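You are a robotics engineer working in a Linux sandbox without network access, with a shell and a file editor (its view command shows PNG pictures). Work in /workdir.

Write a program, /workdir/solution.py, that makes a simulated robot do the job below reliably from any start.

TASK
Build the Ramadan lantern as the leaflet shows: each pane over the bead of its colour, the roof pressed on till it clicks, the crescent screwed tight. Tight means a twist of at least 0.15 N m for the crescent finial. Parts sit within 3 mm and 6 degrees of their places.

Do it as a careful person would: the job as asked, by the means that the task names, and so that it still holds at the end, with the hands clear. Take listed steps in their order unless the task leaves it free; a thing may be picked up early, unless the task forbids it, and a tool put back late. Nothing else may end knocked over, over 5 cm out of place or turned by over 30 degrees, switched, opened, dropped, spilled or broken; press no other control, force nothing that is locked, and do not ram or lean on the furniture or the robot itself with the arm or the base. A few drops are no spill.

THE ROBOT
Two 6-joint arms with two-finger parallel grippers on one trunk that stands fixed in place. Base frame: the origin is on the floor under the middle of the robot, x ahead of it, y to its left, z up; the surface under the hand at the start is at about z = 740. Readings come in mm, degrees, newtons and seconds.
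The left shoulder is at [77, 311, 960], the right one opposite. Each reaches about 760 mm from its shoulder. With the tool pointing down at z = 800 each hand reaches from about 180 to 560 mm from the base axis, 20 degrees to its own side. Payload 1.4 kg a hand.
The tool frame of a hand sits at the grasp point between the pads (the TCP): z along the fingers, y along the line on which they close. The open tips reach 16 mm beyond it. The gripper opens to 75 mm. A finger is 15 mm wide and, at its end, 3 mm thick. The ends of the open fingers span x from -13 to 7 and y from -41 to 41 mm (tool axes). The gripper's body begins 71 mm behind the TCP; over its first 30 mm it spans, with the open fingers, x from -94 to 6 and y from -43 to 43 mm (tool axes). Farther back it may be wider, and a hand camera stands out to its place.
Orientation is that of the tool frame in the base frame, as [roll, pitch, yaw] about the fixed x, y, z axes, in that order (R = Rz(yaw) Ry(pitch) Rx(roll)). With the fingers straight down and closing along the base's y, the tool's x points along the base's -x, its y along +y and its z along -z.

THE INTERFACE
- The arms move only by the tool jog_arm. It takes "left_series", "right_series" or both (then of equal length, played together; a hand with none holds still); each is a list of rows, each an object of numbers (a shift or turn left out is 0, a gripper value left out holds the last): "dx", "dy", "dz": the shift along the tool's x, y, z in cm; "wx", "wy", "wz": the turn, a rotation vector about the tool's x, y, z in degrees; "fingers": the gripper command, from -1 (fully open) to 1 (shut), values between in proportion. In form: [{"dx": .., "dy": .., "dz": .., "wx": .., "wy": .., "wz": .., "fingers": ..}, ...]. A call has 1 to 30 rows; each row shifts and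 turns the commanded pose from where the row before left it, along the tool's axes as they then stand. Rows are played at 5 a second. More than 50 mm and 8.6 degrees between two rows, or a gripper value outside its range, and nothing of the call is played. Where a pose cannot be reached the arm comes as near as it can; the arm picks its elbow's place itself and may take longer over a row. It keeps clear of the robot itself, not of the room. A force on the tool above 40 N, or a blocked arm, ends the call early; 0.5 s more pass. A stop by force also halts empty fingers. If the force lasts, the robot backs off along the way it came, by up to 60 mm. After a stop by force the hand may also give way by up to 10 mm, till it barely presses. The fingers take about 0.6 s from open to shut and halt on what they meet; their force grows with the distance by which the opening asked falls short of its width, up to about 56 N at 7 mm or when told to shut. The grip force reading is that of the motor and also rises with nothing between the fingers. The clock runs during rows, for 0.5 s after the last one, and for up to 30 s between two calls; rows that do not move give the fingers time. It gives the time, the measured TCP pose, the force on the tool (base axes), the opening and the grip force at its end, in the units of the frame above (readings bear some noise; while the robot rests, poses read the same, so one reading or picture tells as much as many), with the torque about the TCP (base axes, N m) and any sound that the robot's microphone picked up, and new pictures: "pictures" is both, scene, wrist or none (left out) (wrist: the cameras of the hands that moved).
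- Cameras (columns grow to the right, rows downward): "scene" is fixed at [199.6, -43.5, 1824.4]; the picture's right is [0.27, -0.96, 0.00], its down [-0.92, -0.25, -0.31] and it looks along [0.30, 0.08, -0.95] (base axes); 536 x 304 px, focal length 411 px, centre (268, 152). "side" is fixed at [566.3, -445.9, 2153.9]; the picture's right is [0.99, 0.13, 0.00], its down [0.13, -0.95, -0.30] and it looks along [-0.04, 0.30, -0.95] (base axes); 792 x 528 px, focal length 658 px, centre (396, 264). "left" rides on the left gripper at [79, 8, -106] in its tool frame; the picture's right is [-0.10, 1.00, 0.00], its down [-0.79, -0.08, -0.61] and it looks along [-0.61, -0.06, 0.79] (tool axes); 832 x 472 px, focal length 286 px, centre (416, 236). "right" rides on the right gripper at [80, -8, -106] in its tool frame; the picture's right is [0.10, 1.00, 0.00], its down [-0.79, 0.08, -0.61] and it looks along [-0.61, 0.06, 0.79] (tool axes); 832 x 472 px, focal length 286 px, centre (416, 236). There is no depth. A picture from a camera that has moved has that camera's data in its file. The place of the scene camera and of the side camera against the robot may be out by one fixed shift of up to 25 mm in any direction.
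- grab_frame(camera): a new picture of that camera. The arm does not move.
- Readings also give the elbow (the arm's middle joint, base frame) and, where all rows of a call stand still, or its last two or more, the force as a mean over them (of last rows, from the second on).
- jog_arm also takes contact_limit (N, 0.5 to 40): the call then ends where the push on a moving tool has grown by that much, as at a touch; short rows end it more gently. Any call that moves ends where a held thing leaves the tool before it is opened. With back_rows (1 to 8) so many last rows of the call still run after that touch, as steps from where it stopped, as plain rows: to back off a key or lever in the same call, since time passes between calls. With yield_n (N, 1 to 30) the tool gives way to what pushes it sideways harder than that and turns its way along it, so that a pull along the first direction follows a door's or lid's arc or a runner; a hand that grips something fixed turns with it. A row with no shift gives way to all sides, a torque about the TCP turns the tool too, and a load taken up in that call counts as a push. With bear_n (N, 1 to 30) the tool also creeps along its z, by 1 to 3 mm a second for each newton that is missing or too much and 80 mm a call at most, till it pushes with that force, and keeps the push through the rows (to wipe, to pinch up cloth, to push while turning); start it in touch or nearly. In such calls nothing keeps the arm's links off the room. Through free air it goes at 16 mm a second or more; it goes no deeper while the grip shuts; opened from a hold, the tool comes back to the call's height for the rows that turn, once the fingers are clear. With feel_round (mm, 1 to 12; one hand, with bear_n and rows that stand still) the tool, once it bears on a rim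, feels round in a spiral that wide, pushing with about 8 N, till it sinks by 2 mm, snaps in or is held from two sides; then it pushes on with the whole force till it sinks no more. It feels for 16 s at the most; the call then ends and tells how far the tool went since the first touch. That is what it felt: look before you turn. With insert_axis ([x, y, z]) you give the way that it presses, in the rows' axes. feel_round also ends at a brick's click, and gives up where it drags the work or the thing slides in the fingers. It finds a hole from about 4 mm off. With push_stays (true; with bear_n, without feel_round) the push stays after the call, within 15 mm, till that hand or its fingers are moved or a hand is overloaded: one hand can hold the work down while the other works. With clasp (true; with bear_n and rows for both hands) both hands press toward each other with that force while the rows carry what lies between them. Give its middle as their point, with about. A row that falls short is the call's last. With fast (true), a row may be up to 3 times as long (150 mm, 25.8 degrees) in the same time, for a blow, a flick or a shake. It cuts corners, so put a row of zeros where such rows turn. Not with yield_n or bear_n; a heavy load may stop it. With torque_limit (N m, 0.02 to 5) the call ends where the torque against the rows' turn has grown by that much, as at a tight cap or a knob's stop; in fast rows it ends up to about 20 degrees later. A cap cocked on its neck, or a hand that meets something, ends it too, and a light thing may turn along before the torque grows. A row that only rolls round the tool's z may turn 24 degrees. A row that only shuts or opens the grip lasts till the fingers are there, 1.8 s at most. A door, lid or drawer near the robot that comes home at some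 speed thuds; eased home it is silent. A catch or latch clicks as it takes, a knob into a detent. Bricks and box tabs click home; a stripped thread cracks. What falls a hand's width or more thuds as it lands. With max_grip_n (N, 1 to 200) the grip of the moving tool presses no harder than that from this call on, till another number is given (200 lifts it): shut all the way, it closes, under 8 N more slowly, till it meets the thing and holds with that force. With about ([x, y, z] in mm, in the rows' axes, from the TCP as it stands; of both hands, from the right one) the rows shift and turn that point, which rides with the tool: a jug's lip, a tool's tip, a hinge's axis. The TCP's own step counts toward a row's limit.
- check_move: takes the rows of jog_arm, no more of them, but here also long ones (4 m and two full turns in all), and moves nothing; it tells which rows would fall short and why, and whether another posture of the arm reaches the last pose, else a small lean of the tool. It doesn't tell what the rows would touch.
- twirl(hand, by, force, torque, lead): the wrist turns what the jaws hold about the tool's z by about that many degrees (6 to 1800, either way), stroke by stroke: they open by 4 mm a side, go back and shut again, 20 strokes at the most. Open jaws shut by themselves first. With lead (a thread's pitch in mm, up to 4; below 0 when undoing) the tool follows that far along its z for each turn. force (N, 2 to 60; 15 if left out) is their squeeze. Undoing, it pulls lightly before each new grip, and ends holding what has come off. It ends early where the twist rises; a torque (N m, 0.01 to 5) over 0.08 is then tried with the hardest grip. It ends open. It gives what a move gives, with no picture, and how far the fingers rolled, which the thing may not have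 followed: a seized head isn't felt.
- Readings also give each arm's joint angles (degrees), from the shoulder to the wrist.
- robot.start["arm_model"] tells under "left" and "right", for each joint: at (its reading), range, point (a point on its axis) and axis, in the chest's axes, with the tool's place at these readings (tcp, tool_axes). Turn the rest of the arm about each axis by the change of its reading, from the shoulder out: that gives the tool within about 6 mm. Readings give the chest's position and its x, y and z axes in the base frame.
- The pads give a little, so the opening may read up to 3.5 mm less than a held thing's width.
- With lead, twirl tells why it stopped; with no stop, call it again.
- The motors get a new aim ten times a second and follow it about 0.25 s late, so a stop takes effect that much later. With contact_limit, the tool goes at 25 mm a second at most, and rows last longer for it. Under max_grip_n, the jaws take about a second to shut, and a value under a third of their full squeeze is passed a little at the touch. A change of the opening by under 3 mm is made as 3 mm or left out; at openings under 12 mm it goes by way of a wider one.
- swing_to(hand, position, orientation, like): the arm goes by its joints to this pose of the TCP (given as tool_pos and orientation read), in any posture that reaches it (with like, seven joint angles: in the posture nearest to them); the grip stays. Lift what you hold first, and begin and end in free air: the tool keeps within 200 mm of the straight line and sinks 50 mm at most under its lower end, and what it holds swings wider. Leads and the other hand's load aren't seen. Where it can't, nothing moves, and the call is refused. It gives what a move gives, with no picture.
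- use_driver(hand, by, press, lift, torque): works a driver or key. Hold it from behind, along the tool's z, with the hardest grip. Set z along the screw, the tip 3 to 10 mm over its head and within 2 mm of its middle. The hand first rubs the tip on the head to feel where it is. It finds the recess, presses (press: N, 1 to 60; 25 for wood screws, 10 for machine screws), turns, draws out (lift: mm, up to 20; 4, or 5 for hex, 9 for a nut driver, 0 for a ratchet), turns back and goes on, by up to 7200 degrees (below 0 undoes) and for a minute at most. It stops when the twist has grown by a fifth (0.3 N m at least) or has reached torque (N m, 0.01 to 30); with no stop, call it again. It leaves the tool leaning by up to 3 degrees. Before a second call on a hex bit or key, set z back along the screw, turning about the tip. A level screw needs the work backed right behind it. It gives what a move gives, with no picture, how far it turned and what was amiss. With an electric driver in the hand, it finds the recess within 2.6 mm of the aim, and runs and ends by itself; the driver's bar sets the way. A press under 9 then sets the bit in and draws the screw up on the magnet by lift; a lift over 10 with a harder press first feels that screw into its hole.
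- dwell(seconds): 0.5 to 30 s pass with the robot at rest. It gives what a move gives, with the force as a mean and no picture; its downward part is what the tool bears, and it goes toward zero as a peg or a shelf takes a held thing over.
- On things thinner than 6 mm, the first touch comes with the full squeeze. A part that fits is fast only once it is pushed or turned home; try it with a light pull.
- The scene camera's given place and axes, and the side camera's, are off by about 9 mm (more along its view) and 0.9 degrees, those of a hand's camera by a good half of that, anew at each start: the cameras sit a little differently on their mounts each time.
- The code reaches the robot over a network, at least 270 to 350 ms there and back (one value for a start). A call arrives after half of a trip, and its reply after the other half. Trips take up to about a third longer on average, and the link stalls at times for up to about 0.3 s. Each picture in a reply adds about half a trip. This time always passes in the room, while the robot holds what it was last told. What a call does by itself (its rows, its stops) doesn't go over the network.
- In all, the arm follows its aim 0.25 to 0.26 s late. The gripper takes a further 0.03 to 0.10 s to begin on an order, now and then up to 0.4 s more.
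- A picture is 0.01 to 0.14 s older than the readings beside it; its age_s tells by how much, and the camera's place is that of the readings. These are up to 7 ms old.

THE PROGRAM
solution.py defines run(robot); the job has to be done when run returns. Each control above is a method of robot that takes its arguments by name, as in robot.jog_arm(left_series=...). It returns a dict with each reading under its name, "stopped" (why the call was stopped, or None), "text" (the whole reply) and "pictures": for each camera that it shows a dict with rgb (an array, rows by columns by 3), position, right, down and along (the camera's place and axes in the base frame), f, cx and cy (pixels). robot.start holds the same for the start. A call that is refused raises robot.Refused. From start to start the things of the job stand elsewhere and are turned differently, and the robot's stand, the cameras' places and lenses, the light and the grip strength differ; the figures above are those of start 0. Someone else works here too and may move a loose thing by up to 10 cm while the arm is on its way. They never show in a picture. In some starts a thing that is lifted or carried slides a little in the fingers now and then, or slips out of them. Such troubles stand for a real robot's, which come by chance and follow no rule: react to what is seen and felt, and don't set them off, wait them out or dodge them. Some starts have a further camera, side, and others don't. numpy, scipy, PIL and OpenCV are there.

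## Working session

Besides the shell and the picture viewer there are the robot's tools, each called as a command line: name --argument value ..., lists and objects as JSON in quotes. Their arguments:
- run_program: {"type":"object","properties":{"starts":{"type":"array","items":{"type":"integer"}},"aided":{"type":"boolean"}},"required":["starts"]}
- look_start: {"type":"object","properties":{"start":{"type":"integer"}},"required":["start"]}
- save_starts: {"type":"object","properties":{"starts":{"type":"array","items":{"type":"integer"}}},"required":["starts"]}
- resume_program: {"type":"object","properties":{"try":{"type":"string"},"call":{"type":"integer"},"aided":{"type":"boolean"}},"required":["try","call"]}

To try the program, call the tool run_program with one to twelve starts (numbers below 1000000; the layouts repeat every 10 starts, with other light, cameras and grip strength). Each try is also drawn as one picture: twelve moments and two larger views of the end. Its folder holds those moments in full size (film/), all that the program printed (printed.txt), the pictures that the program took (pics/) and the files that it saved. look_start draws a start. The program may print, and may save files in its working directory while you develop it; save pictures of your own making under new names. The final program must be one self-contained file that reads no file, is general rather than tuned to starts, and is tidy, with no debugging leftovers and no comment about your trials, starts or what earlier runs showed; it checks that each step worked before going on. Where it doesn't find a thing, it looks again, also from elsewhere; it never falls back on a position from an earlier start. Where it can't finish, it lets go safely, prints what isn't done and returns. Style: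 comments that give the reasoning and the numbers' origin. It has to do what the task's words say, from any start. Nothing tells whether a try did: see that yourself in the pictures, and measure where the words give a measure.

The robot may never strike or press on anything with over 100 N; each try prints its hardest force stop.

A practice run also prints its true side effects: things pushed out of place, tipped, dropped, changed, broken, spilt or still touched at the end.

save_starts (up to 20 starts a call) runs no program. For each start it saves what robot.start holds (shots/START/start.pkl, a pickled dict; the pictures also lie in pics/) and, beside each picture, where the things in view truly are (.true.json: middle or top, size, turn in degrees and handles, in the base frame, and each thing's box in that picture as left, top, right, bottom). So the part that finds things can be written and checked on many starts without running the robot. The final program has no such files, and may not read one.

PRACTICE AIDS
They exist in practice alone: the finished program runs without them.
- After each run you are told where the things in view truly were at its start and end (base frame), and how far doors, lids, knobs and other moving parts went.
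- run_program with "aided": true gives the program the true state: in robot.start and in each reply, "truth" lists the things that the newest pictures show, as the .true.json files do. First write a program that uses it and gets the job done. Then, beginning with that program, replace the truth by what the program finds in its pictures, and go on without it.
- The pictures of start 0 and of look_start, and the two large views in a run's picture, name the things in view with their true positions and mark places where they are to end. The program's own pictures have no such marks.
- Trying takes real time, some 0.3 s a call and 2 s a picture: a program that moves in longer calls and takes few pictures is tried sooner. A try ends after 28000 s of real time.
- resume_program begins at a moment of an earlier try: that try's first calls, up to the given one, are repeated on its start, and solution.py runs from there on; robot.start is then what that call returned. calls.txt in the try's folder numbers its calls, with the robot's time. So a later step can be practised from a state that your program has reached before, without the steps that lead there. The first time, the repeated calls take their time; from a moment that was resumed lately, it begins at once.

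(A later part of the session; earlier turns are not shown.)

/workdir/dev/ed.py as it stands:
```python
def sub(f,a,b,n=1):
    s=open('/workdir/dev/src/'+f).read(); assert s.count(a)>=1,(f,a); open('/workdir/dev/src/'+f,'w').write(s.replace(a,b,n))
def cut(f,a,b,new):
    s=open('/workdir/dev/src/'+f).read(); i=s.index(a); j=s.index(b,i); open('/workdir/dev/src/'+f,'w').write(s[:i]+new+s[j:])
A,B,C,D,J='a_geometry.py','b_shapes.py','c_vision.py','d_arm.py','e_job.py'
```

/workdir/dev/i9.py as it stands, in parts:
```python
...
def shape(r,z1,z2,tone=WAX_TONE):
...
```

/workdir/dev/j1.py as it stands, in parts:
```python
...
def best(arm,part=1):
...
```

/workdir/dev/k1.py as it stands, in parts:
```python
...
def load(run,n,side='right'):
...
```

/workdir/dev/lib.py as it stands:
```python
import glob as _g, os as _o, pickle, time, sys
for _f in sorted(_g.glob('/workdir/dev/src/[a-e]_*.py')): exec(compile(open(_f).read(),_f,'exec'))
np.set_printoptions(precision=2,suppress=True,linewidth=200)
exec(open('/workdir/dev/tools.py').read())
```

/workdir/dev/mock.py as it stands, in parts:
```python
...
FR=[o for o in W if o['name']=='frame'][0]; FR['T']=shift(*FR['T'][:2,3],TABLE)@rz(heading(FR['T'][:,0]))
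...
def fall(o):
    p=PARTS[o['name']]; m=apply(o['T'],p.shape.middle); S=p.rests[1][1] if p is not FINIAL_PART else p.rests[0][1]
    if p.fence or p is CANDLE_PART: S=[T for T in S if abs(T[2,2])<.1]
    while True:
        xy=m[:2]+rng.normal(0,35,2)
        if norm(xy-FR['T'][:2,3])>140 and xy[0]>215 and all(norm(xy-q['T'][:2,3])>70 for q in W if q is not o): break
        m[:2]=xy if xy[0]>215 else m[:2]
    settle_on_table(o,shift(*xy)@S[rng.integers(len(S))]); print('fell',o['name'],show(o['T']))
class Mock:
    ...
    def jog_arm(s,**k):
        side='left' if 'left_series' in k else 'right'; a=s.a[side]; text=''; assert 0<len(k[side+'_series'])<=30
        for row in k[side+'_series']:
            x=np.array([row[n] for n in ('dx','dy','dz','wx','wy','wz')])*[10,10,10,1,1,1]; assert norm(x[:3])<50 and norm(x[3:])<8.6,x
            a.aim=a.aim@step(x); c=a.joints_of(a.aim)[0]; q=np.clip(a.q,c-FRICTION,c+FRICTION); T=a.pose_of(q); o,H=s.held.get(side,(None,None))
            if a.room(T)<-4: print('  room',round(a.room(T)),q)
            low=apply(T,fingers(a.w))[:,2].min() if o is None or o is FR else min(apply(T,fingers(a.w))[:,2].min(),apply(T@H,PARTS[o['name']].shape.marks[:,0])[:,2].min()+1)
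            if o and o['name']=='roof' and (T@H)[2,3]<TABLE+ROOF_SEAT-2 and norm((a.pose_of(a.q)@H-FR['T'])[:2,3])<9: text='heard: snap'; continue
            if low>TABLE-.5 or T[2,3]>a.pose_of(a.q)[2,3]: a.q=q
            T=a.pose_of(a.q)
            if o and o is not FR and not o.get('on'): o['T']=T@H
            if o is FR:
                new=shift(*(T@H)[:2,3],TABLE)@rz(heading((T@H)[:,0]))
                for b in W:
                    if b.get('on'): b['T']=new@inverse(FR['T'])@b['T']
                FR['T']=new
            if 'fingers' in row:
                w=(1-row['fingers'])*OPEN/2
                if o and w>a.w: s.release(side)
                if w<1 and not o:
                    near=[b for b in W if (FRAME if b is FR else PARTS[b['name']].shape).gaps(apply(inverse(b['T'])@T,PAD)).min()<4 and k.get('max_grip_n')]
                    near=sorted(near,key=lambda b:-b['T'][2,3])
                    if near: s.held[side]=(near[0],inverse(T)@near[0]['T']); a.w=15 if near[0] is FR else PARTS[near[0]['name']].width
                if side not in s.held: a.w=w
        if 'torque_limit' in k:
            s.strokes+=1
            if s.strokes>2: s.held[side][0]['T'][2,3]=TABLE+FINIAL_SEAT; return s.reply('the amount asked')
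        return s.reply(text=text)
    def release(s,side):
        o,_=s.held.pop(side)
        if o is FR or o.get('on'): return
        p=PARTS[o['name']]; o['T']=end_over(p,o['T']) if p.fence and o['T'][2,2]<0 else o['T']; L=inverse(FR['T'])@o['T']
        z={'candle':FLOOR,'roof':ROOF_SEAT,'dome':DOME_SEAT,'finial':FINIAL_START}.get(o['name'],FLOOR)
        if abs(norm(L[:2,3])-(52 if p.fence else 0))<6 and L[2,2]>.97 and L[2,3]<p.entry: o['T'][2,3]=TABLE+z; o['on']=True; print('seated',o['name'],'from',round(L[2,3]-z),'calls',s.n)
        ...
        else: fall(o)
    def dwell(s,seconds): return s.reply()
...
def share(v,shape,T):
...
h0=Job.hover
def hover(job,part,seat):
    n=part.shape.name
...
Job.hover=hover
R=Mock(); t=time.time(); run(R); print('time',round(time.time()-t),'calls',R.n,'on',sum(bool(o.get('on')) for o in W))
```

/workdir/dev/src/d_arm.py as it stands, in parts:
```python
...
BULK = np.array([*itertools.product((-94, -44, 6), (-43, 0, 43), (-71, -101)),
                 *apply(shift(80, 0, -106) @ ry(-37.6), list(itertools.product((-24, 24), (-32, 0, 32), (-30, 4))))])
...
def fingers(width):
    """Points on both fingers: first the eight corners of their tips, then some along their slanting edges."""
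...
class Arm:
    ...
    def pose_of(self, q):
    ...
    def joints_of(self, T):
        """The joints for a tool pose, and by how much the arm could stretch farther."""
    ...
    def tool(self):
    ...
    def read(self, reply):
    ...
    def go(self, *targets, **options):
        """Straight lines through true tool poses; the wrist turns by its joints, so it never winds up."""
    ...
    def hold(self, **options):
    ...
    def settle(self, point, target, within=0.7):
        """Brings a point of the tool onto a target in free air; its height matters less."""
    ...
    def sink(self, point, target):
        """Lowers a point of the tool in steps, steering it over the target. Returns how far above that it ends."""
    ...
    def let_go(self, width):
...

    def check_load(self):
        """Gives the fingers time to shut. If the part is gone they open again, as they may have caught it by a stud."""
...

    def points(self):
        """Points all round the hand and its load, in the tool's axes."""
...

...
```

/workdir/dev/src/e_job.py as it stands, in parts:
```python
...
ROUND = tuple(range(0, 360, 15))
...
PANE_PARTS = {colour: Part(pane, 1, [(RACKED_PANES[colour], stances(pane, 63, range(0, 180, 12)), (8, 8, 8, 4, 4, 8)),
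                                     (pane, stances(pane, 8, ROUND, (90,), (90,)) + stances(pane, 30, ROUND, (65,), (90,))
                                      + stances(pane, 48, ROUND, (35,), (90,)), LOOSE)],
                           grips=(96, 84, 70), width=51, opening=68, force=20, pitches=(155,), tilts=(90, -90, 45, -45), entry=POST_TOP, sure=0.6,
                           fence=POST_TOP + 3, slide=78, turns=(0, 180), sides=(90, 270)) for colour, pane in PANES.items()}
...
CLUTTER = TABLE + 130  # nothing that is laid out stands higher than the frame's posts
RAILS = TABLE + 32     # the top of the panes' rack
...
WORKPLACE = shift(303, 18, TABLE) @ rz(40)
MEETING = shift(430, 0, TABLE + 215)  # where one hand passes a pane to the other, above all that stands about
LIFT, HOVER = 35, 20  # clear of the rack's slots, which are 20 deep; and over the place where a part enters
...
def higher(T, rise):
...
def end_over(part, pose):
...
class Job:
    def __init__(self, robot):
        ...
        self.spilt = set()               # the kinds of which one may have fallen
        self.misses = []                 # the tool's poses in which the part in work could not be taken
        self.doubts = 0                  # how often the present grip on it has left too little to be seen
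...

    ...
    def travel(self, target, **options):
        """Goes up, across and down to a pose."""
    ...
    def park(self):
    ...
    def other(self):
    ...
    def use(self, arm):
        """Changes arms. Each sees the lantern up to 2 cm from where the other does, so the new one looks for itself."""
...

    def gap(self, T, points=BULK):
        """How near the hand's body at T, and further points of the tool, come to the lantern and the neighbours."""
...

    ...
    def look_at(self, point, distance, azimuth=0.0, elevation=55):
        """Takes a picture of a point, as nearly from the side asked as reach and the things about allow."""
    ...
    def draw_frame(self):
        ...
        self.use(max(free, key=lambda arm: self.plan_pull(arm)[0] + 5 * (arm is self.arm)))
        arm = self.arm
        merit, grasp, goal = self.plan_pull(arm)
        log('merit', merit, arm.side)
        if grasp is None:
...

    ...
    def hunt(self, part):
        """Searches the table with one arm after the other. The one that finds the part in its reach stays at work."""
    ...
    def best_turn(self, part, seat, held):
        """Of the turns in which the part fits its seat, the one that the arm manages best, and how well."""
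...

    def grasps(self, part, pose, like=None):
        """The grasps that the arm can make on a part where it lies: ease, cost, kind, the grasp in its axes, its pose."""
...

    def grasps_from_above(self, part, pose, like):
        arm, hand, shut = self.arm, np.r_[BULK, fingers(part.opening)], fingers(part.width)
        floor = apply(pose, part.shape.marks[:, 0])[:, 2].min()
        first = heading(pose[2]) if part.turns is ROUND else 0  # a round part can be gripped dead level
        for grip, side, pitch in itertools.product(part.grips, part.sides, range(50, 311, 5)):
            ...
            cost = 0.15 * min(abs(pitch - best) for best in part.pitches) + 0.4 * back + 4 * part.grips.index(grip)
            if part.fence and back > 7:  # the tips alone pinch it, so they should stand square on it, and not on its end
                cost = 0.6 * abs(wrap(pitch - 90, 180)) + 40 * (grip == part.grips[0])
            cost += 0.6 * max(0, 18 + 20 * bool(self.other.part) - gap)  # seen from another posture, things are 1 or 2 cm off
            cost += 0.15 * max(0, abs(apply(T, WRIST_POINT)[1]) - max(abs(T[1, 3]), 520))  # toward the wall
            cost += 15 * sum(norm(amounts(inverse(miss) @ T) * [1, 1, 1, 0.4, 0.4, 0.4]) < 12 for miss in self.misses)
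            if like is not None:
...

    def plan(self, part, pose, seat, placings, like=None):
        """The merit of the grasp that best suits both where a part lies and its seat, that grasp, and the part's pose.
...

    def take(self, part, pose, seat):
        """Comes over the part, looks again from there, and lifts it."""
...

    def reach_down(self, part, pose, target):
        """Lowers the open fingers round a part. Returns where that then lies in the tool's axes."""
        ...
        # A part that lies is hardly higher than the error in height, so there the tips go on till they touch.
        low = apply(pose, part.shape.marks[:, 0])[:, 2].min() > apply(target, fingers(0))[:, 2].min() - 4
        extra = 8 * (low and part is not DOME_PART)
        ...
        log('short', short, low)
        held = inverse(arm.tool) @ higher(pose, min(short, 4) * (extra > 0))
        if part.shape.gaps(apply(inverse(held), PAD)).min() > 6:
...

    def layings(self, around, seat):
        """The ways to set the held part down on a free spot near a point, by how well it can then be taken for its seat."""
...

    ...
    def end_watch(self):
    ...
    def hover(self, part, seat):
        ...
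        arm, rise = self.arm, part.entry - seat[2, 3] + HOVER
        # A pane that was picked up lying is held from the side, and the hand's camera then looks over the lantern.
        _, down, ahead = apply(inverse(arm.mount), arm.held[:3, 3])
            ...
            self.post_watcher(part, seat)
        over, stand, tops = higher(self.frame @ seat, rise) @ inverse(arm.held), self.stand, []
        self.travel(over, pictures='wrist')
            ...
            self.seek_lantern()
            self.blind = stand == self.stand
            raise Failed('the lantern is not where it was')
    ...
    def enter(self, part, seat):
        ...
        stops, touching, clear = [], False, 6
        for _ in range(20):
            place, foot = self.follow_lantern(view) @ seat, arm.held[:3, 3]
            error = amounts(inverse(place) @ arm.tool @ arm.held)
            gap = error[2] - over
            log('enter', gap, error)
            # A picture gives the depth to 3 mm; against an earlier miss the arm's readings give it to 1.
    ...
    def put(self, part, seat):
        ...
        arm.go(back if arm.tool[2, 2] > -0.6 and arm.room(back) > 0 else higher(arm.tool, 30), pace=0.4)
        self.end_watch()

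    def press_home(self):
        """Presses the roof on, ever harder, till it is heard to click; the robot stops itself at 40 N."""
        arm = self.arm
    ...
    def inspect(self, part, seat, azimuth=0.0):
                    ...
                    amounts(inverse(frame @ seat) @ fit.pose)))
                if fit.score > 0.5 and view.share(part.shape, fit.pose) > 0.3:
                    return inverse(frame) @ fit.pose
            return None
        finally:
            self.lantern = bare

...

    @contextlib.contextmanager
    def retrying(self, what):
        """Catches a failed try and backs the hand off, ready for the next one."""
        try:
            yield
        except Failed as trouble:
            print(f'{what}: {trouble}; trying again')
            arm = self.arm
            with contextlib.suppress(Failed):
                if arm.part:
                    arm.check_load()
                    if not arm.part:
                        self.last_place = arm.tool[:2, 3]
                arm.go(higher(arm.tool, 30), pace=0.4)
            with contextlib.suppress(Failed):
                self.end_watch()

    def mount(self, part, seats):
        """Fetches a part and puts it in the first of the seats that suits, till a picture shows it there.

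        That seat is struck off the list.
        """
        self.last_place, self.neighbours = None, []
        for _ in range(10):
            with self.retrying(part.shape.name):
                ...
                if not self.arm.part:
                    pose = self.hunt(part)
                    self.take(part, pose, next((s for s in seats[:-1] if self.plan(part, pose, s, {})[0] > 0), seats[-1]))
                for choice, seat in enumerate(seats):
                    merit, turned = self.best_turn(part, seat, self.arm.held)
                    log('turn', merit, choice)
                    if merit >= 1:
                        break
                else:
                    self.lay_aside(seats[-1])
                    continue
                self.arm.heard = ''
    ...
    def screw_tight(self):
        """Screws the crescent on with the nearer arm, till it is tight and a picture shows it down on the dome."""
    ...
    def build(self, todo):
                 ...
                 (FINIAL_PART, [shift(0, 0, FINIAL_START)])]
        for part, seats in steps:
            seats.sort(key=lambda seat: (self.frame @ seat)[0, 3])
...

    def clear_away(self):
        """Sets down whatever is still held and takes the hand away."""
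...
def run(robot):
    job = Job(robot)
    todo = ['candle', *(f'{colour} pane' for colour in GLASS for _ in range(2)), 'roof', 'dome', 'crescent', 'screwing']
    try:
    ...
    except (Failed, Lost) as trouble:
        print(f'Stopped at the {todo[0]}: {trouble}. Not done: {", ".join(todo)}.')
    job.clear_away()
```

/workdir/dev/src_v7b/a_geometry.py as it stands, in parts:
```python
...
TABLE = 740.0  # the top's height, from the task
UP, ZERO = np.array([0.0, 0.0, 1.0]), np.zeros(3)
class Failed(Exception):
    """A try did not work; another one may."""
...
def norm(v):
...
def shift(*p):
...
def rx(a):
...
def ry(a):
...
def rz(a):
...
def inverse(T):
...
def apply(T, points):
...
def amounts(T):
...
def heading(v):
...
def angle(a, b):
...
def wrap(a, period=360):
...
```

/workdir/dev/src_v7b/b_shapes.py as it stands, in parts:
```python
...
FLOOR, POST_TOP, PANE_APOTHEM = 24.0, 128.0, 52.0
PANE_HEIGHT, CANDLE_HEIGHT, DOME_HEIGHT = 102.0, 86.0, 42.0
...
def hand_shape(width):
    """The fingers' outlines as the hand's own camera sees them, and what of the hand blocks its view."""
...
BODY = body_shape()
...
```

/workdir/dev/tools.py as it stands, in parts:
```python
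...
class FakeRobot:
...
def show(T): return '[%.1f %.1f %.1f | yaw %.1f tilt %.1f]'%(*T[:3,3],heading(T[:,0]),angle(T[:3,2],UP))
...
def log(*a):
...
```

```bash
cd /workdir/dev; cat > e3.py <<'E'
from ed import *
sub(J,"self.misses = []                 # the tool's poses in which the part in work could not be taken","self.tried = []                  # the tool's poses in which it has reached for the part in work")
sub(J,"norm(amounts(inverse(miss) @ T) * [1, 1, 1, 0.4, 0.4, 0.4]) < 12 for miss in self.misses)","norm(amounts(inverse(tried) @ T) * [1, 1, 1, 0.4, 0.4, 0.4]) < 12 for tried in self.tried)")
cut(J,"    def take(self, part, pose, seat):","    def reach_down(",'''    def come_over(self, part, pose, seat):
        """Brings the open hand over a part, looking again from there. Returns the part's pose and the one to grip it in."""
        arm, placings, target, gap = self.arm, {}, None, None
        try:
            for _ in range(6):
                merit, grasp, pose = self.plan(part, pose, seat, placings, target)
                if grasp is None:
                    raise Failed('it lies out of reach')
                target = pose @ grasp
                above = arm.tool[2, 3] - target[2, 3]
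                off = amounts(inverse(arm.tool) @ higher(target, above))
                log('plan', merit, angle(grasp[:3, 2], UP), grasp[:3, 3], off)
                if gap == 22 and norm(off[:3]) < 6 and norm(off[3:]) < 6:
                    break
                if gap and norm(off[:3]) < 20 and norm(off[3:]) < 15:
                    gap = 22
                    arm.go(higher(target, max(gap, above - 8)), higher(target, gap), pace=0.5, pictures='wrist')
                else:
                    gap = 45
                    self.travel(higher(target, gap), width=part.opening, pictures='wrist')
                self.last_place, view = apply(pose, part.shape.middle)[:2], arm.view()
                view.blockers += self.neighbours * bool(self.other.part)
                fit = self.spot(view, part, self.last_place, 0, True, pose)
                if fit.score < part.sure - 0.1:
                    raise Failed('it is no longer where it was')
                pose = fit.pose
        finally:
            self.tried += [target] * (target is not None)
        return pose, target

    def take(self, part, pose, seat):
        """Grips a part and lifts it, or takes it out of the other hand."""
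        arm = self.arm
        pose, target = self.come_over(part, pose, seat)
        arm.go(higher(target, 15), pace=0.3)
        arm.settle(ZERO, target[:3, 3] + 14 * UP, 1.5)
        held = self.reach_down(part, pose, target)
        arm.hold(width=0, max_grip_n=part.force)
        log('grip', arm.width, apply(held, part.grips[0] * UP))
        if abs(arm.width - part.width) > 4:
            arm.let_go(part.opening)
            raise Failed('the fingers missed it')
        arm.part, arm.hold_score, self.doubts = part, 1.0, 0
        arm.held = arm.gripped = shift(0, -apply(held, part.grips[0] * UP)[1]) @ held  # the fingers centre it
        if self.other.part:
            with self.other_at_work():
                self.arm.let_go(part.opening)
                self.arm.go(self.arm.tool @ shift(0, 0, -45), pace=0.4)
                self.park()
            self.neighbours = []
        else:
            arm.go(higher(arm.tool, LIFT), pace=0.25)

''')
sub(J,"held = inverse(arm.tool) @ higher(pose, min(short, 4) * (extra > 0))","held = inverse(arm.tool) @ higher(pose, min(short, 4) * (extra > 0 and short > 1 - extra))  # a touch tells the height")
sub(J,'''    def gap(self, T''','''    @contextlib.contextmanager
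    def other_at_work(self):
        """Lends the work to the other arm for a few moves."""
        self.arm = self.other
        try:
            yield
        finally:
            self.arm = self.other

    def gap(self, T''')
cut(J,"    def layings(self","    def hover(",'''    def drags(self, part, pose):
        """The ways to draw a flat pane along by a fingertip: the tool's pose at the start, and the shift."""
        arm, hand, ways = self.arm, np.r_[BULK, fingers(0)], []
        if part.fence and abs(pose[2, 1]) > 0.95:
            for z, lean in itertools.product((51, 28, 74), (0, 15, 30)):
                point = apply(pose, z * UP)
                T = shift(*point) @ rz(heading(point - arm.base)) @ ry(180 - lean) @ shift(0, 0, -16)
                if min(arm.room(T), arm.room(higher(T, 45)), self.gap(T, hand) - 4) > 4 and not ways:
                    moves = (shift(*apply(rz(a), [80, 0, 0])) for a in ROUND[::2])
                    ways = [(T, move) for move in moves if min(arm.room(move @ T), self.gap(move @ T, hand) - 25) > 8]
        return ways

    def drag(self, part, pose):
        """Draws a flat pane to where the table is free all round it, and toward where the arm works best."""
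        arm, middle = self.arm, apply(pose, part.shape.middle) * [1, 1, 0] + TABLE * UP
        view = self.look_at(middle, 330, 0, 65) or self.view()

        def cost(way):
            spot = apply(way[1], middle)
            return view.clutter(spot, 70) + norm(spot[:2] - (380, 200 * arm.left)) / 800

        T, move = min(self.drags(part, pose), key=cost)
        log('drag', show(T), move[:2, 3])
        self.tried, self.last_place = [], apply(move, middle)[:2]
        self.travel(higher(T, 40), width=0)
        arm.go(higher(T, 14), pace=0.3)
        arm.sink(ZERO, T[:3, 3] - 10 * UP)
        pressing = higher(arm.tool, -10)  # about 4 N
        arm.go(pressing, move @ pressing, pace=0.3)
        arm.go(higher(arm.tool, 45), pace=0.3)

    def lay_aside(self, seat):
        """Sets the part down on a free spot, turned so that it can be taken anew to suit its seat."""
        arm, part, placings, ways = self.arm, self.arm.part, {}, []
        around = np.array([320, 230 * arm.left, TABLE])
        view = self.look_at(around, 330, 0, 65) or self.view()
        view.blockers.append((self.lantern, self.frame))
        spots = sorted((around + (x, y, 0) for x in range(-40, 121, 40) for y in range(-120, 121, 40)),
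                       key=lambda spot: view.clutter(spot, 55) + norm(spot - around) / 2000)
        level_grip = rz(90 - heading(inverse(arm.held)[:, 1])) @ shift(*-part.shape.middle)
        for rank, spot in enumerate(spots):
            if ways and rank >= 4:
                break
            for tilt, yaw in itertools.product(part.tilts, ROUND[::2]):
                lay = rz(yaw) @ ry(tilt) @ level_grip
                pose = shift(*spot[:2], TABLE - apply(lay, part.shape.points())[:, 2].min()) @ lay
                T = pose @ inverse(arm.held)
                lowest = min(apply(T, BULK), key=lambda point: point[2])
                if min(arm.room(T), arm.room(higher(T, 45)), self.gap(T) - 15, lowest[2] - TABLE - 15) > 4:
                    clutter = view.clutter(spot, 55) + view.clutter([*lowest[:2], TABLE], 55)
                    merit = max(self.plan(part, pose, seat, placings)[0], -100)
                    # A little chance keeps it from repeating a way that has not led on.
                    ways.append((merit - 60 * clutter + self.dice.normal(0, 3), pose))
        if not ways:
            raise Failed('there is no way to set it down')
        merit, pose = max(ways, key=lambda way: way[0])
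        log('aside', merit, show(pose))
        target = pose @ inverse(arm.held)
        self.travel(higher(target, 40))
        arm.go(higher(target, 16), pace=0.3)
        arm.sink(ZERO, target[:3, 3] - 20 * UP)
        self.last_place = apply(pose, part.shape.middle)[:2]
        arm.let_go(part.opening)
        arm.go(higher(arm.tool, 45), pace=0.5)

    def hand_over(self, seat):
        """Holds a pane out to the other hand, which takes it by its free end, with a grip that suits the seat."""
        giver, part, before, stand, placings = self.arm, self.arm.part, self.frame, self.stand, {}
        held = max(giver.held, end_over(part, giver.held), key=lambda T: norm(apply(T, PANE_HEIGHT * UP)))
        self.use(self.other)
        self.park()
        apart = shift(*(self.frame - before)[:3, 3] * (stand == self.stand))  # from the giver's places to the taker's

        def merit(pose):
            T = pose @ inverse(held)
            room = min(giver.room(T), giver.room(T @ shift(0, 0, -45)), apply(T, BULK)[:, 2].min() - CLUTTER)
            self.neighbours = [(BODY, apart @ T), (hand_shape(part.width), apart @ T)]
            return self.plan(part, apart @ pose, seat, placings)[0] + 0.3 * min(room, 25) if room > 5 else -np.inf

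        pose = max((MEETING @ rz(yaw) @ rx(tilt) @ shift(*-part.shape.middle) for yaw in ROUND[::2] for tilt in range(-90, 91, 20)),
                   key=merit)
        log('handover', merit(pose), show(pose))
        if merit(pose) == -np.inf:
            self.neighbours = []
            self.use(giver)
            return self.lay_aside(seat)
        self.last_place = MEETING[:2, 3]
        with self.other_at_work():
            self.travel(pose @ inverse(held))
        self.take(part, apart @ giver.tool @ held, seat)

    # -- putting a part in its place

''')
cut(J,"        # A pane that was picked up lying","        over, stand, tops","")
sub(J,"self.blind = stand == self.stand","self.doubts += stand == self.stand")
sub(J,"""        for _ in range(20):
            place, foot""","""        for _ in range(20):
            if not arm.load_seen:
                self.doubts += 1
                raise Failed('it does not show in the fingers')
            place, foot""")
sub(J,"        self.end_watch()\n\n    def press_home","\n    def press_home")
sub(J,"""                if fit.score > 0.5 and view.share(part.shape, fit.pose) > 0.3:
                    return inverse(frame) @ fit.pose
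""","""                if fit.score > 0.5 and view.share(part.shape, fit.pose) > 0.3:
                    error = amounts(inverse(frame @ seat) @ fit.pose)
                    if not part.fence or (error[2] > -5 and abs(error[5]) < 4.5):  # else it stands beside its grooves
                        return inverse(frame) @ fit.pose
""")
cut(J,"            arm = self.arm\n            with contextlib.suppress(Failed):\n                if arm.part:","    def mount(",'''            with contextlib.suppress(Failed):
                for arm in (self.left, self.right):
                    if arm.part and not arm.still_holds():
                        self.last_place, self.neighbours = arm.tool[:2, 3], []
                self.arm.go(higher(self.arm.tool, 30), pace=0.4)
            if norm(self.other.tool[:2, 3] - MEETING[:2, 3]) < 150:  # a pane was being passed
                for _ in range(2):
                    with contextlib.suppress(Failed):
                        self.park()
                    self.arm, self.neighbours = self.other, []

''')
cut(D,"    def check_load(self):","    def points(self):",'''    def still_holds(self):
        """Gives the fingers time to shut. If the part is gone they open again, as they may have caught it by a stud."""
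        self.read(self.robot.dwell(seconds=1.5))
        if self.width < self.part.width - 8:
            self.let_go(self.part.opening)
        return bool(self.part)

''')
sub(J,"self.last_place, self.neighbours = None, []\n        for _ in range(10):","self.last_place, self.neighbours, self.tried = None, [], []\n        for _ in range(12):")
sub(J,"""                    pose = self.hunt(part)
""","""                    pose = self.hunt(part)
                    tries = sum(norm(T[:3, 3] - apply(pose, part.shape.middle)) < 70 for T in self.tried)
                    if self.drags(part, pose) and (tries >= 2 or self.plan(part, pose, seats[-1], {})[1] is None):
                        self.drag(part, pose)
                        continue
""")
sub(J,"""                    if merit >= 1:
                        break
                else:
                    self.lay_aside(seats[-1])
""","""                    if merit >= 1 and self.doubts < 2:
                        break
                else:
                    (self.hand_over if part.fence else self.lay_aside)(seats[-1])
""")
cut(J,"        for part, seats in steps:","    def clear_away(",'''        put_off = set()
        while steps:
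            part, seats = steps.pop(0)
            seats.sort(key=lambda seat: (self.frame @ seat)[0, 3])
            try:
                while seats:
                    self.mount(part, seats)
                    todo.remove(part.shape.name)
            except Lost as trouble:
                if not part.fence or part in put_off:
                    raise
                # The panes go in in any order, and one that has fallen among the others is easier to get once they are gone.
                print(f'{part.shape.name}: {trouble}; coming back to it after the other panes')
                put_off.add(part)
                steps.insert(-3, (part, seats))
                self.clear_away()
        self.screw_tight()
        todo.remove('screwing')

''')
cut(J,'''        with contextlib.suppress(Failed):
            if self.arm.part:
                self.lay_aside''','''        with contextlib.suppress(Failed):
            self.park()


def run''','''        with contextlib.suppress(Failed):
            if self.other.part:
                self.use(self.other)
            if self.arm.part:
                self.lay_aside(shift(0, 0, FLOOR))
''')
sub(J,"'dome', 'crescent', 'screwing']","'dome', 'finial', 'screwing']")
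sub(J,"print(f'Stopped at the {todo[0]}: {trouble}. Not done","print(f'Stopped, as {trouble}. Not done")
E
python e3.py; grep -n "watch\|blind\|self.lay\b\|check_load" src/*.py; for s in 0 1 2; do python mock.py $s | tail -2; done; cat mc.sh
```

```text
The lantern is built.
time 11 calls 326 on 10
The lantern is built.
time 13 calls 316 on 10
The lantern is built.
time 12 calls 320 on 10
#!/bin/bash
# mc.sh first last drops...
a=$1; b=$2; shift; shift
seq $a $b | xargs -P2 -I{} sh -c "python mock.py {} \"\$@\" > /tmp/m{}.txt 2>&1" _ "$@"
for s in $(seq $a $b); do echo "$s: $(grep -v '^seated\|slipped\|^fell\|room\|^time' /tmp/m$s.txt | sed 's/; trying again//; s/ \[.*//' | uniq -c | sed 's/^ *//' | tr '\n' '|' | cut -c1-330) $(grep -c room /tmp/m$s.txt)"; done
```

```bash
cd /workdir/dev; python - <<'E'
s=open('mock.py').read()
s=s.replace("""        if o is FR or o.get('on'): return
""","""        if o is FR or o.get('on'): return
        if any(h[0] is o for h in s.held.values()): print('passed from',side,show(o['T'])); return
""")
s=s.replace("""            if low>TABLE-.5 or T[2,3]>a.pose_of(a.q)[2,3]: a.q=q
""","""            if not o and a.w<2 and low<TABLE+2:
                for b in W:
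                    if 'pane' in b['name'] and norm(apply(b['T'],51*UP)-apply(a.pose_of(a.q),16*UP))<35: b['T']=shift(*(T-a.pose_of(a.q))[:2,3])@b['T']; b['stuck']=False; a.q=a.joints_of(higher(T,TABLE-low))[0]
            if low>TABLE-.5 or T[2,3]>a.pose_of(a.q)[2,3]: a.q=q
""")
s=s.replace("and k.get('max_grip_n')]","and k.get('max_grip_n') and not b.get('stuck')]")
s=s.replace("print('fell',o['name'],show(o['T']))","print('fell',o['name'],show(o['T'])); o['stuck']=bool(p.fence) and rng.random()<.35")
s=s.replace("R=Mock();","d0=Job.drag\ndef drag(job,*a): print('drag'); d0(job,*a)\nJob.drag=drag\nR=Mock();")
open('mock.py','w').write(s)
E
time ./mc.sh 0 9 red green blue
```

```text
0: 2 passed from left|1 blue pane: it lies out of reach; coming back to it after the other panes|1 Stopped, as it lies out of reach. Not done: blue pane, roof, dome, finial, screwing.| 0
1: 1 laid red pane|1 green pane: the fingers missed it|1 passed from left|9 green pane: the fingers missed it|1 green pane: it could not be put in its place; coming back to it after the other panes|1 laid green pane|1 blue pane: the fingers missed it|1 laid blue pane|1 The lantern is built.| 0
2: 1 red pane: the fingers missed it|1 laid red pane|1 laid green pane|1 passed from left|1 The lantern is built.| 0
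3: 1 red pane: the fingers missed it|1 laid red pane|1 laid green pane|1 laid blue pane|1 The lantern is built.| 0
4: 1 laid red pane|1 passed from left|1 laid green pane|1 laid blue pane|1 The lantern is built.| 0
5: 3 passed from left|1 The lantern is built.| 0
6: 1 passed from left|1 green pane: the fingers missed it|1 passed from left|9 green pane: the fingers missed it|1 green pane: it could not be put in its place; coming back to it after the other panes|1 laid green pane|1 blue pane: the fingers missed it|1 laid blue pane|1 The lantern is built.| 0
7: 1 red pane: the fingers missed it|3 passed from left|1 The lantern is built.| 0
8: 1 red pane: the fingers missed it|1 passed from left|1 green pane: the fingers missed it|1 passed from left|1 blue pane: the fingers missed it|1 passed from left|1 The lantern is built.| 0
9: 1 laid red pane|1 green pane: the fingers missed it|1 passed from left|1 laid blue pane|1 The lantern is built.| 0
real	3m24.106s
user	6m31.409s
sys	0m1.668s
```

```bash
cd /workdir/dev; sed -i "s/b\['stuck'\]=False;/b['stuck']=b.get('stuck') and norm((T-a.pose_of(a.q))[:2,3])<4;/" mock.py; python mock.py 1 red green blue -v > /tmp/v1.txt 2>&1 & python mock.py 0 red green blue -v > /tmp/v0.txt 2>&1; wait; grep -v 'spot\|lantern\|errors\|enter\|held\|follow\|neigh' /tmp/v1.txt | sed -n 12,75p | cut -c1-170; grep 'fell' /tmp/v0.txt
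```

```text
#51 inspect 0.9 74 (1.0, array([ 0.06, -0.13,  0.  , -0.69, -0.19, -0.  ]))
#53 plan 60.68 165.0 [ 0.  0. 96.] [-8.   -0.    1.85  2.69 -1.99 10.78]
#54 plan 60.68 165.0 [ 0.  0. 96.] [-0. -0.  0.  0.  0.  0.]
#55 plan 60.68 165.0 [ 0.  0. 96.] [-0. -0.  0.  0.  0.  0.]
#61 short 0.51 False
#62 grip 51 [-0.    0.03  0.52]
#63 turn 11.88 0
fell red pane [358.4 344.9 741.5 | yaw 30.0 tilt 90.0]
red pane: it slipped out of the fingers; trying again
#70 plan -5.51 90.0 [ 0.  14.5 84. ] [-53.24 -28.62  12.29   6.82  11.78  59.86]
#71 plan -5.51 90.0 [ 0.  14.5 84. ] [-0.  0. -0.  0.  0.  0.]
#72 plan -5.51 90.0 [ 0.  14.5 84. ] [-0.  0. -0.  0.  0.  0.]
#81 short 0.93 True
#83 grip 51 [-12.37   0.43  14.26]
#84 turn -1 0
#84 turn -1 1
#87 handover -inf [430.0 -51.0 955.0 | yaw 0.0 tilt 90.0]
#90 aside 64.53 [288.8 212.0 741.4 | yaw 120.9 tilt 45.0]
laid red pane [284.4 214.3 742.6 | yaw 120.8 tilt 47.2]
#106 plan 44.54 155.0 [ 0.  0. 70.] [-32.72   9.3    7.55  -0.45  34.8  -46.74]
#107 plan 44.54 155.0 [ 0.  0. 70.] [-0. -0. -0.  0.  0.  0.]
#108 plan 44.54 155.0 [ 0.  0. 70.] [-0. -0. -0.  0.  0.  0.]
#115 short -0.38 False
#116 grip 51 [-10.12   0.44 -24.27]
#117 turn 5.27 0
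#125 sunk -0.35 [ 0.14  0.05 -9.35]
#128 down -0.35 [ 0.14  0.05 -0.35  0.28 -0.8   0.  ]
seated red pane from 66 calls 128
#131 inspect 0.9 39 (1.0, array([ 0.14,  0.05,  0.  ,  0.28, -0.8 ,  0.  ]))
#134 plan 58.09 155.0 [ 0.  0. 96.] [ -8.    -0.     1.85   5.88 -11.9   17.07]
#135 plan 58.09 155.0 [ 0.  0. 96.] [-0. -0.  0. -0. -0.  0.]
#136 plan 58.09 155.0 [ 0.  0. 96.] [-0. -0.  0. -0. -0.  0.]
#142 short 0.35 False
#143 grip 51 [0.04 0.04 0.36]
#144 turn 12.13 0
#152 sunk -0.4 [-0.1  -0.07 -9.4 ]
#155 down -0.37 [-0.11 -0.07 -0.37 -0.38  0.57  0.  ]
seated red pane from 28 calls 155
#158 inspect 0.9 37 (1.0, array([-0.11, -0.07,  0.  , -0.38,  0.57,  0.  ]))
#160 plan 62.08 155.0 [ 0.  0. 96.] [ -8.    -0.     1.85   6.83 -11.87  19.85]
#161 plan 62.08 155.0 [ 0.  0. 96.] [-0.  0.  0. -0. -0.  0.]
#162 plan 62.08 155.0 [ 0.  0. 96.] [-0.  0.  0. -0. -0.  0.]
#168 short 0.46 False
#169 grip 51 [0.08 0.05 0.46]
#170 turn 12.09 0
fell green pane [456.0 325.5 741.5 | yaw -120.0 tilt 90.0]
green pane: it slipped out of the fingers; trying again
#177 plan -9.15 100.0 [ 0.  15.3 86.7] [-9.91 22.11  2.29  7.63  2.89 37.5 ]
#178 plan -9.15 100.0 [ 0.  15.3 86.7] [ 0.  0. -0. -0.  0. -0.]
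#179 plan -9.15 100.0 [ 0.  15.3 86.7] [ 0.  0. -0. -0.  0. -0.]
#188 short 1.02 True
#190 grip 0.0 [11.37  0.43 13.76]
green pane: the fingers missed it; trying again
#194 plan -20.68 120.0 [ 0.   15.36 92.87] [ -5.18  25.89   1.19  14.05 -16.36  35.67]
#195 plan -20.68 120.0 [ 0.   15.36 92.87] [-0.  0.  0. -0. -0.  0.]
#196 plan -20.68 120.0 [ 0.   15.36 92.87] [-0.  0.  0. -0. -0.  0.]
#205 short 1.18 True
#207 grip 51 [10.    0.56 12.03]
#208 turn -1 0
#208 turn -1 1
#211 handover -11.03 [430.0 47.9 937.6 | yaw 0.0 tilt 70.0]
#212 plan -18.53 145.0 [ 0.  0. 96.] [-159.72  317.73   58.13  -41.65  -11.78  -80.02]
#213 plan -18.86 145.0 [ 0.  0. 96.] [ 0.34 -0.58 -0.24  0.   -0.   -0.  ]
#214 plan -18.86 145.0 [ 0.  0. 96.] [ 0. -0. -0.  0. -0. -0.]
fell red pane [377.6 229.8 741.5 | yaw 105.0 tilt 90.0]
fell green pane [367.6 214.5 741.5 | yaw 90.0 tilt 90.0]
fell blue pane [270.0 113.6 741.5 | yaw -120.0 tilt 90.0]
```

```bash
cd /workdir/dev; grep -v 'lantern\|errors\|enter\|held\|follow\|neigh' /tmp/v1.txt | awk '/^#214 plan/{f=1} f' | head -30 | cut -c1-170;  grep -v 'lantern\|errors\|enter\|held\|follow' /tmp/v0.txt | awk '/fell blue/{f=1} f' | head -12 | cut -c1-170
```

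```text
#214 plan -18.86 145.0 [ 0.  0. 96.] [ 0. -0. -0.  0. -0. -0.]
#221 short -0.27 False
#222 grip 51 [-0.1   0.13 -0.26]
passed from left [430.6 -48.3 971.3 | yaw -180.0 tilt 110.0]
#225 turn -38.1 0
#225 turn -46.08 1
#228 handover -20.38 [430.0 -51.0 955.0 | yaw 180.0 tilt 90.0]
#229 plan -27.88 125.0 [ 0.   15.05 94.54] [-159.74 -316.5    58.14   41.65  -11.77   80.02]
#230 spot green pane 0.9 122 [429.9 51.0 955.0 | yaw 0.0 tilt 90.0]
#230 plan -27.81 125.0 [ 0.   15.05 94.54] [ 0.02 -0.12 -0.02  0.   -0.   -0.  ]
#231 spot green pane 0.9 122 [429.9 51.0 955.0 | yaw 0.0 tilt 90.0]
#231 plan -27.81 125.0 [ 0.   15.05 94.54] [ 0.    0.   -0.    0.    0.   -0.01]
#240 short -7.8 True
#242 grip 0.0 [5.23 0.34 5.22]
green pane: the fingers missed it; trying again
#249 turn -38.12 0
#249 turn -46.1 1
#252 handover -23.77 [430.0 -51.0 955.0 | yaw 180.0 tilt 90.0]
#253 plan -31.26 125.0 [ 0.   15.05 80.54] [-159.73 -330.5    58.14   41.65  -11.77   80.02]
#254 spot green pane 0.9 122 [430.0 51.0 955.0 | yaw 0.0 tilt 90.0]
#254 plan -31.25 125.0 [ 0.   15.05 80.54] [ 0.03  0.02 -0.02  0.    0.   -0.  ]
#255 spot green pane 0.9 122 [430.0 51.0 955.0 | yaw 0.0 tilt 90.0]
#255 plan -31.25 125.0 [ 0.   15.05 80.54] [ 0.03  0.03 -0.02 -0.    0.   -0.  ]
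#264 short -7.81 True
#266 grip 0.0 [16.92  0.36 -2.52]
green pane: the fingers missed it; trying again
#273 turn -38.12 0
#273 turn -46.1 1
#276 handover -25.04 [430.0 -51.0 955.0 | yaw 180.0 tilt 90.0]
#277 plan -32.54 115.0 [ 0.   16.38 91.64] [-159.73 -319.4    58.14    4.01   35.17  -91.83]
fell blue pane [270.0 113.6 741.5 | yaw -120.0 tilt 90.0]
blue pane: it slipped out of the fingers; trying again
#258 spot blue pane 0.0 0 
#259 spot blue pane 0.9 71 [596.0 337.0 752.0 | yaw -82.0 tilt 0.0]
#260 spot blue pane 0.9 100 [596.0 337.0 752.0 | yaw -82.0 tilt 0.0]
#260 neighbours []
#260 plan 62.08 155.0 [ 0.  0. 96.] [-27.11  -0.42  12.64  -1.69  -0.    -3.62]
#261 spot blue pane 0.9 100 [596.0 337.0 752.0 | yaw -82.0 tilt 0.0]
#261 plan 62.08 155.0 [ 0.  0. 96.] [-0.  0.  0. -0. -0.  0.]
#262 spot blue pane 0.9 100 [596.0 337.0 752.0 | yaw -82.0 tilt 0.0]
#262 plan 62.08 155.0 [ 0.  0. 96.] [ 0.  0. -0. -0.  0.  0.]
#268 short 0.33 False
```

```bash
cd /workdir/dev; cat > e4.py <<'E'
from ed import *
sub(J,"floor = apply(pose, part.shape.marks[:, 0])[:, 2].min()\n        first","floor = self.ground(part, pose)\n        first")
sub(J,"low = apply(pose, part.shape.marks[:, 0])[:, 2].min() > apply(target, fingers(0))[:, 2].min() - 4","low = self.ground(part, pose) > apply(target, fingers(0))[:, 2].min() - 4")
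sub(J,"    def grasps(self, part, pose, like=None):",'''    def ground(self, part, pose):
        """The height of what a part rests on."""
        return TABLE if self.other.part else apply(pose, part.shape.marks[:, 0])[:, 2].min()

    def grasps(self, part, pose, like=None):''')
sub(J,"""            if part.fence and back > 7:  # the tips alone pinch it, so they should stand square on it, and not on its end
                cost = 0.6 * abs(wrap(pitch - 90, 180)) + 40 * (grip == part.grips[0])
""","""            if part.fence and back > 7:
                # The tips alone pinch it: best square on, not at its very end, and with the rest of it on the camera's side.
                cost = 0.6 * abs(wrap(pitch - 90, 180)) + 40 * (grip == part.grips[0]) + 12 * (pitch < 180)
""")
sub(J,"merit = max(self.plan(part, pose, seat, placings)[0], -100)","merit = abs(tilt) if part.fence else max(self.plan(part, pose, seat, placings)[0], -100)  # a pane ends flat")
cut(J,"        arm, hand, ways = self.arm, np.r_[BULK, fingers(0)], []","    def drag(self",'''        if not part.fence or abs(pose[2, 1]) < 0.95:
            return []
        arm, hand = self.arm, np.r_[BULK, fingers(0)]

        def leeway(T):
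            return min(arm.room(T), arm.room(higher(T, 45)), self.gap(T, hand) - 6, apply(T, BULK)[:, 2].min() - RAILS)

        starts = (shift(*apply(pose, z * UP)) @ rz(way) @ ry(lean) @ rz(roll - way) @ ry(180) @ shift(0, 0, -16)
                  for z in (51, 20, 82) for lean in (0, 15, 30) for way in ROUND[::3][:1 + 7 * lean] for roll in (0, 50, -50, -100, 100))
        T = max(starts, key=lambda T: min(leeway(T), 20) - 0.2 * angle(T[:3, 2], -UP))
        moves = [shift(*apply(rz(way), [80, 0, 0])) for way in ROUND[::2]] * (leeway(T) > 2)
        return [(T, move) for move in moves if leeway(move @ T) > 2 and self.gap(move @ T, 16 * UP[None]) > 50]

''')
E
python e4.py; cat > m3.py <<'E'
from lib import *
job=Job(FakeRobot(pickle.load(open('../shots/200/start.pkl','rb')))); job.frame=WORKPLACE
part=PANE_PARTS['red']
pts=[(x,y,z) for x in (370,440) for y in (-50,30) for z in (240,)]
for giver,taker in ((job.right,job.left),(job.left,job.right)):
  print(giver.side,pts); job.arm=taker; giver.part=part; taker.part=None
  for grip,pitch,back in ((18,90,14),(18,270,14),(18,70,14),(18,110,14),(6,25,0),(6,5,0),(6,35,0),(18,50,0),(6,335,0),(18,310,0)):
    held=inverse(shift(0,0,grip)@rz(90)@ry(pitch)@shift(0,0,-back))
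    face=60 if taker is job.left else 240
    seat=rz(face)@shift(0,PANE_APOTHEM,FLOOR); placings={}; row=[]
    for x,y,z in pts:
      best=(-99,)
      for yaw,tilt in itertools.product(ROUND[::2],range(-90,91,20)):
        pose=shift(x,y*taker.left,TABLE+z)@rz(yaw)@rx(tilt)@shift(*-part.shape.middle); T=pose@inverse(held)
        room=min(giver.room(T),giver.room(T@shift(0,0,-45)),apply(T,BULK)[:,2].min()-CLUTTER)
        if room>5:
            job.neighbours=[(BODY,T),(hand_shape(51),T)]
            m,g,p=job.plan(part,pose,seat,placings)
            if g is not None: best=max(best,(round(m),yaw,tilt,round(angle(g[:3,2],UP)),round(room)))
      row.append(best)
    print('  ',grip,pitch,row)
job.neighbours=[]
for arm in (job.left,job.right):
  job.arm=arm
  for face in range(0,360,60):
    seat=rz(face)@shift(0,PANE_APOTHEM,FLOOR)
    print(arm.side,face,' '.join('%d:%d'%(pitch,max(-9,job.best_turn(part,seat,inverse(shift(0,0,96)@rz(90)@ry(pitch)))[0])) for pitch in range(115,250,10)))
E
python m3.py
```

```text
right [(370, -50, 240), (370, 30, 240), (440, -50, 240), (440, 30, 240)]
   18 90 [(53, 0, -30, 175, 30), (53, 0, -30, 175, 36), (-99,), (51, 0, -30, 180, 34)]
   18 270 [(56, 180, 30, 175, 8), (-99,), (-99,), (-99,)]
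   18 70 [(57, 0, -50, 165, 29), (56, 0, -50, 165, 35), (-99,), (53, 0, -50, 155, 33)]
   18 110 [(46, 0, -10, 155, 30), (46, 0, -10, 155, 37), (-99,), (38, 0, -10, 160, 34)]
   6 25 [(-17, 0, -90, 125, 24), (-18, 0, -90, 125, 30), (-24, 0, -90, 125, 23), (-21, 0, -90, 120, 28)]
   6 5 [(-99,), (-99,), (-99,), (-99,)]
   6 35 [(46, 0, -70, 145, 11), (46, 0, -70, 145, 11), (-24, 0, -90, 125, 23), (46, 0, -70, 145, 11)]
   18 50 [(46, 0, -70, 145, 30), (46, 0, -70, 145, 36), (-40, 0, -90, 125, 16), (46, 0, -70, 145, 34)]
   6 335 [(-17, 180, 90, 125, 13), (-99,), (-24, 180, 90, 125, 15), (-99,)]
   18 310 [(46, 180, 70, 145, 9), (-99,), (-29, 180, 90, 125, 13), (-99,)]
left [(370, -50, 240), (370, 30, 240), (440, -50, 240), (440, 30, 240)]
   18 90 [(-15, 180, -30, 175, 30), (-16, 180, -30, 175, 36), (-99,), (-19, 180, -30, 180, 34)]
   18 270 [(-12, 0, 30, 175, 8), (-99,), (-99,), (-99,)]
   18 70 [(-12, 180, -50, 165, 29), (-14, 180, -50, 165, 35), (-99,), (-14, 180, -50, 160, 33)]
   18 110 [(-24, 180, -10, 155, 30), (-23, 180, -10, 155, 37), (-99,), (-32, 180, -10, 160, 34)]
   6 25 [(-18, 180, -90, 125, 24), (-16, 180, -90, 125, 30), (-26, 180, -90, 125, 23), (-18, 180, -90, 120, 28)]
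   6 5 [(-99,), (-99,), (-99,), (-99,)]
   6 35 [(-12, 180, -70, 145, 11), (-15, 180, -70, 145, 11), (-26, 180, -90, 125, 23), (-15, 180, -70, 140, 11)]
   18 50 [(-12, 180, -70, 145, 30), (-15, 180, -70, 145, 36), (-40, 180, -90, 125, 16), (-15, 180, -70, 140, 34)]
   6 335 [(-18, 0, 90, 125, 13), (-99,), (-26, 0, 90, 125, 15), (-99,)]
   18 310 [(-12, 0, 70, 145, 9), (-99,), (-29, 0, 90, 125, 13), (-99,)]
left 0 115:-1 125:-1 135:-1 145:-1 155:9 165:12 175:13 185:1 195:-9 205:-9 215:-9 225:-9 235:-9 245:-9
left 60 115:-1 125:-1 135:-1 145:-1 155:8 165:12 175:8 185:9 195:13 205:4 215:5 225:0 235:-9 245:-9
left 120 115:-1 125:-1 135:-1 145:-1 155:12 165:11 175:3 185:0 195:1 205:3 215:4 225:5 235:4 245:1
left 180 115:-1 125:-1 135:-1 145:-1 155:12 165:13 175:-2 185:-9 195:-9 205:-9 215:-9 225:-9 235:-9 245:-9
left 240 115:-1 125:-1 135:-1 145:-1 155:12 165:11 175:3 185:-1 195:1 205:2 215:3 225:3 235:2 245:0
left 300 115:-1 125:-1 135:-1 145:-1 155:9 165:11 175:8 185:9 195:12 205:15 215:15 225:14 235:14 245:11
right 0 115:-1 125:-1 135:-1 145:-1 155:8 165:5 175:1 185:5 195:8 205:11 215:14 225:9 235:6 245:9
right 60 115:-1 125:-1 135:-1 145:-1 155:8 165:12 175:8 185:0 195:-2 205:-5 215:1 225:0 235:-9 245:-9
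right 120 115:-1 125:-1 135:-1 145:-1 155:9 165:12 175:10 185:-1 195:-9 205:-9 215:-9 225:-9 235:-9 245:-9
right 180 115:-1 125:-1 135:-1 145:-1 155:3 165:4 175:3 185:4 195:5 205:5 215:4 225:2 235:0 245:-7
right 240 115:-1 125:-1 135:-1 145:-1 155:12 165:9 175:-9 185:-9 195:-9 205:-9 215:-9 225:-9 235:-9 245:-9
right 300 115:-1 125:-1 135:-1 145:-1 155:12 165:11 175:-9 185:-9 195:-9 205:-9 215:-9 225:-9 235:-9 245:-9
```

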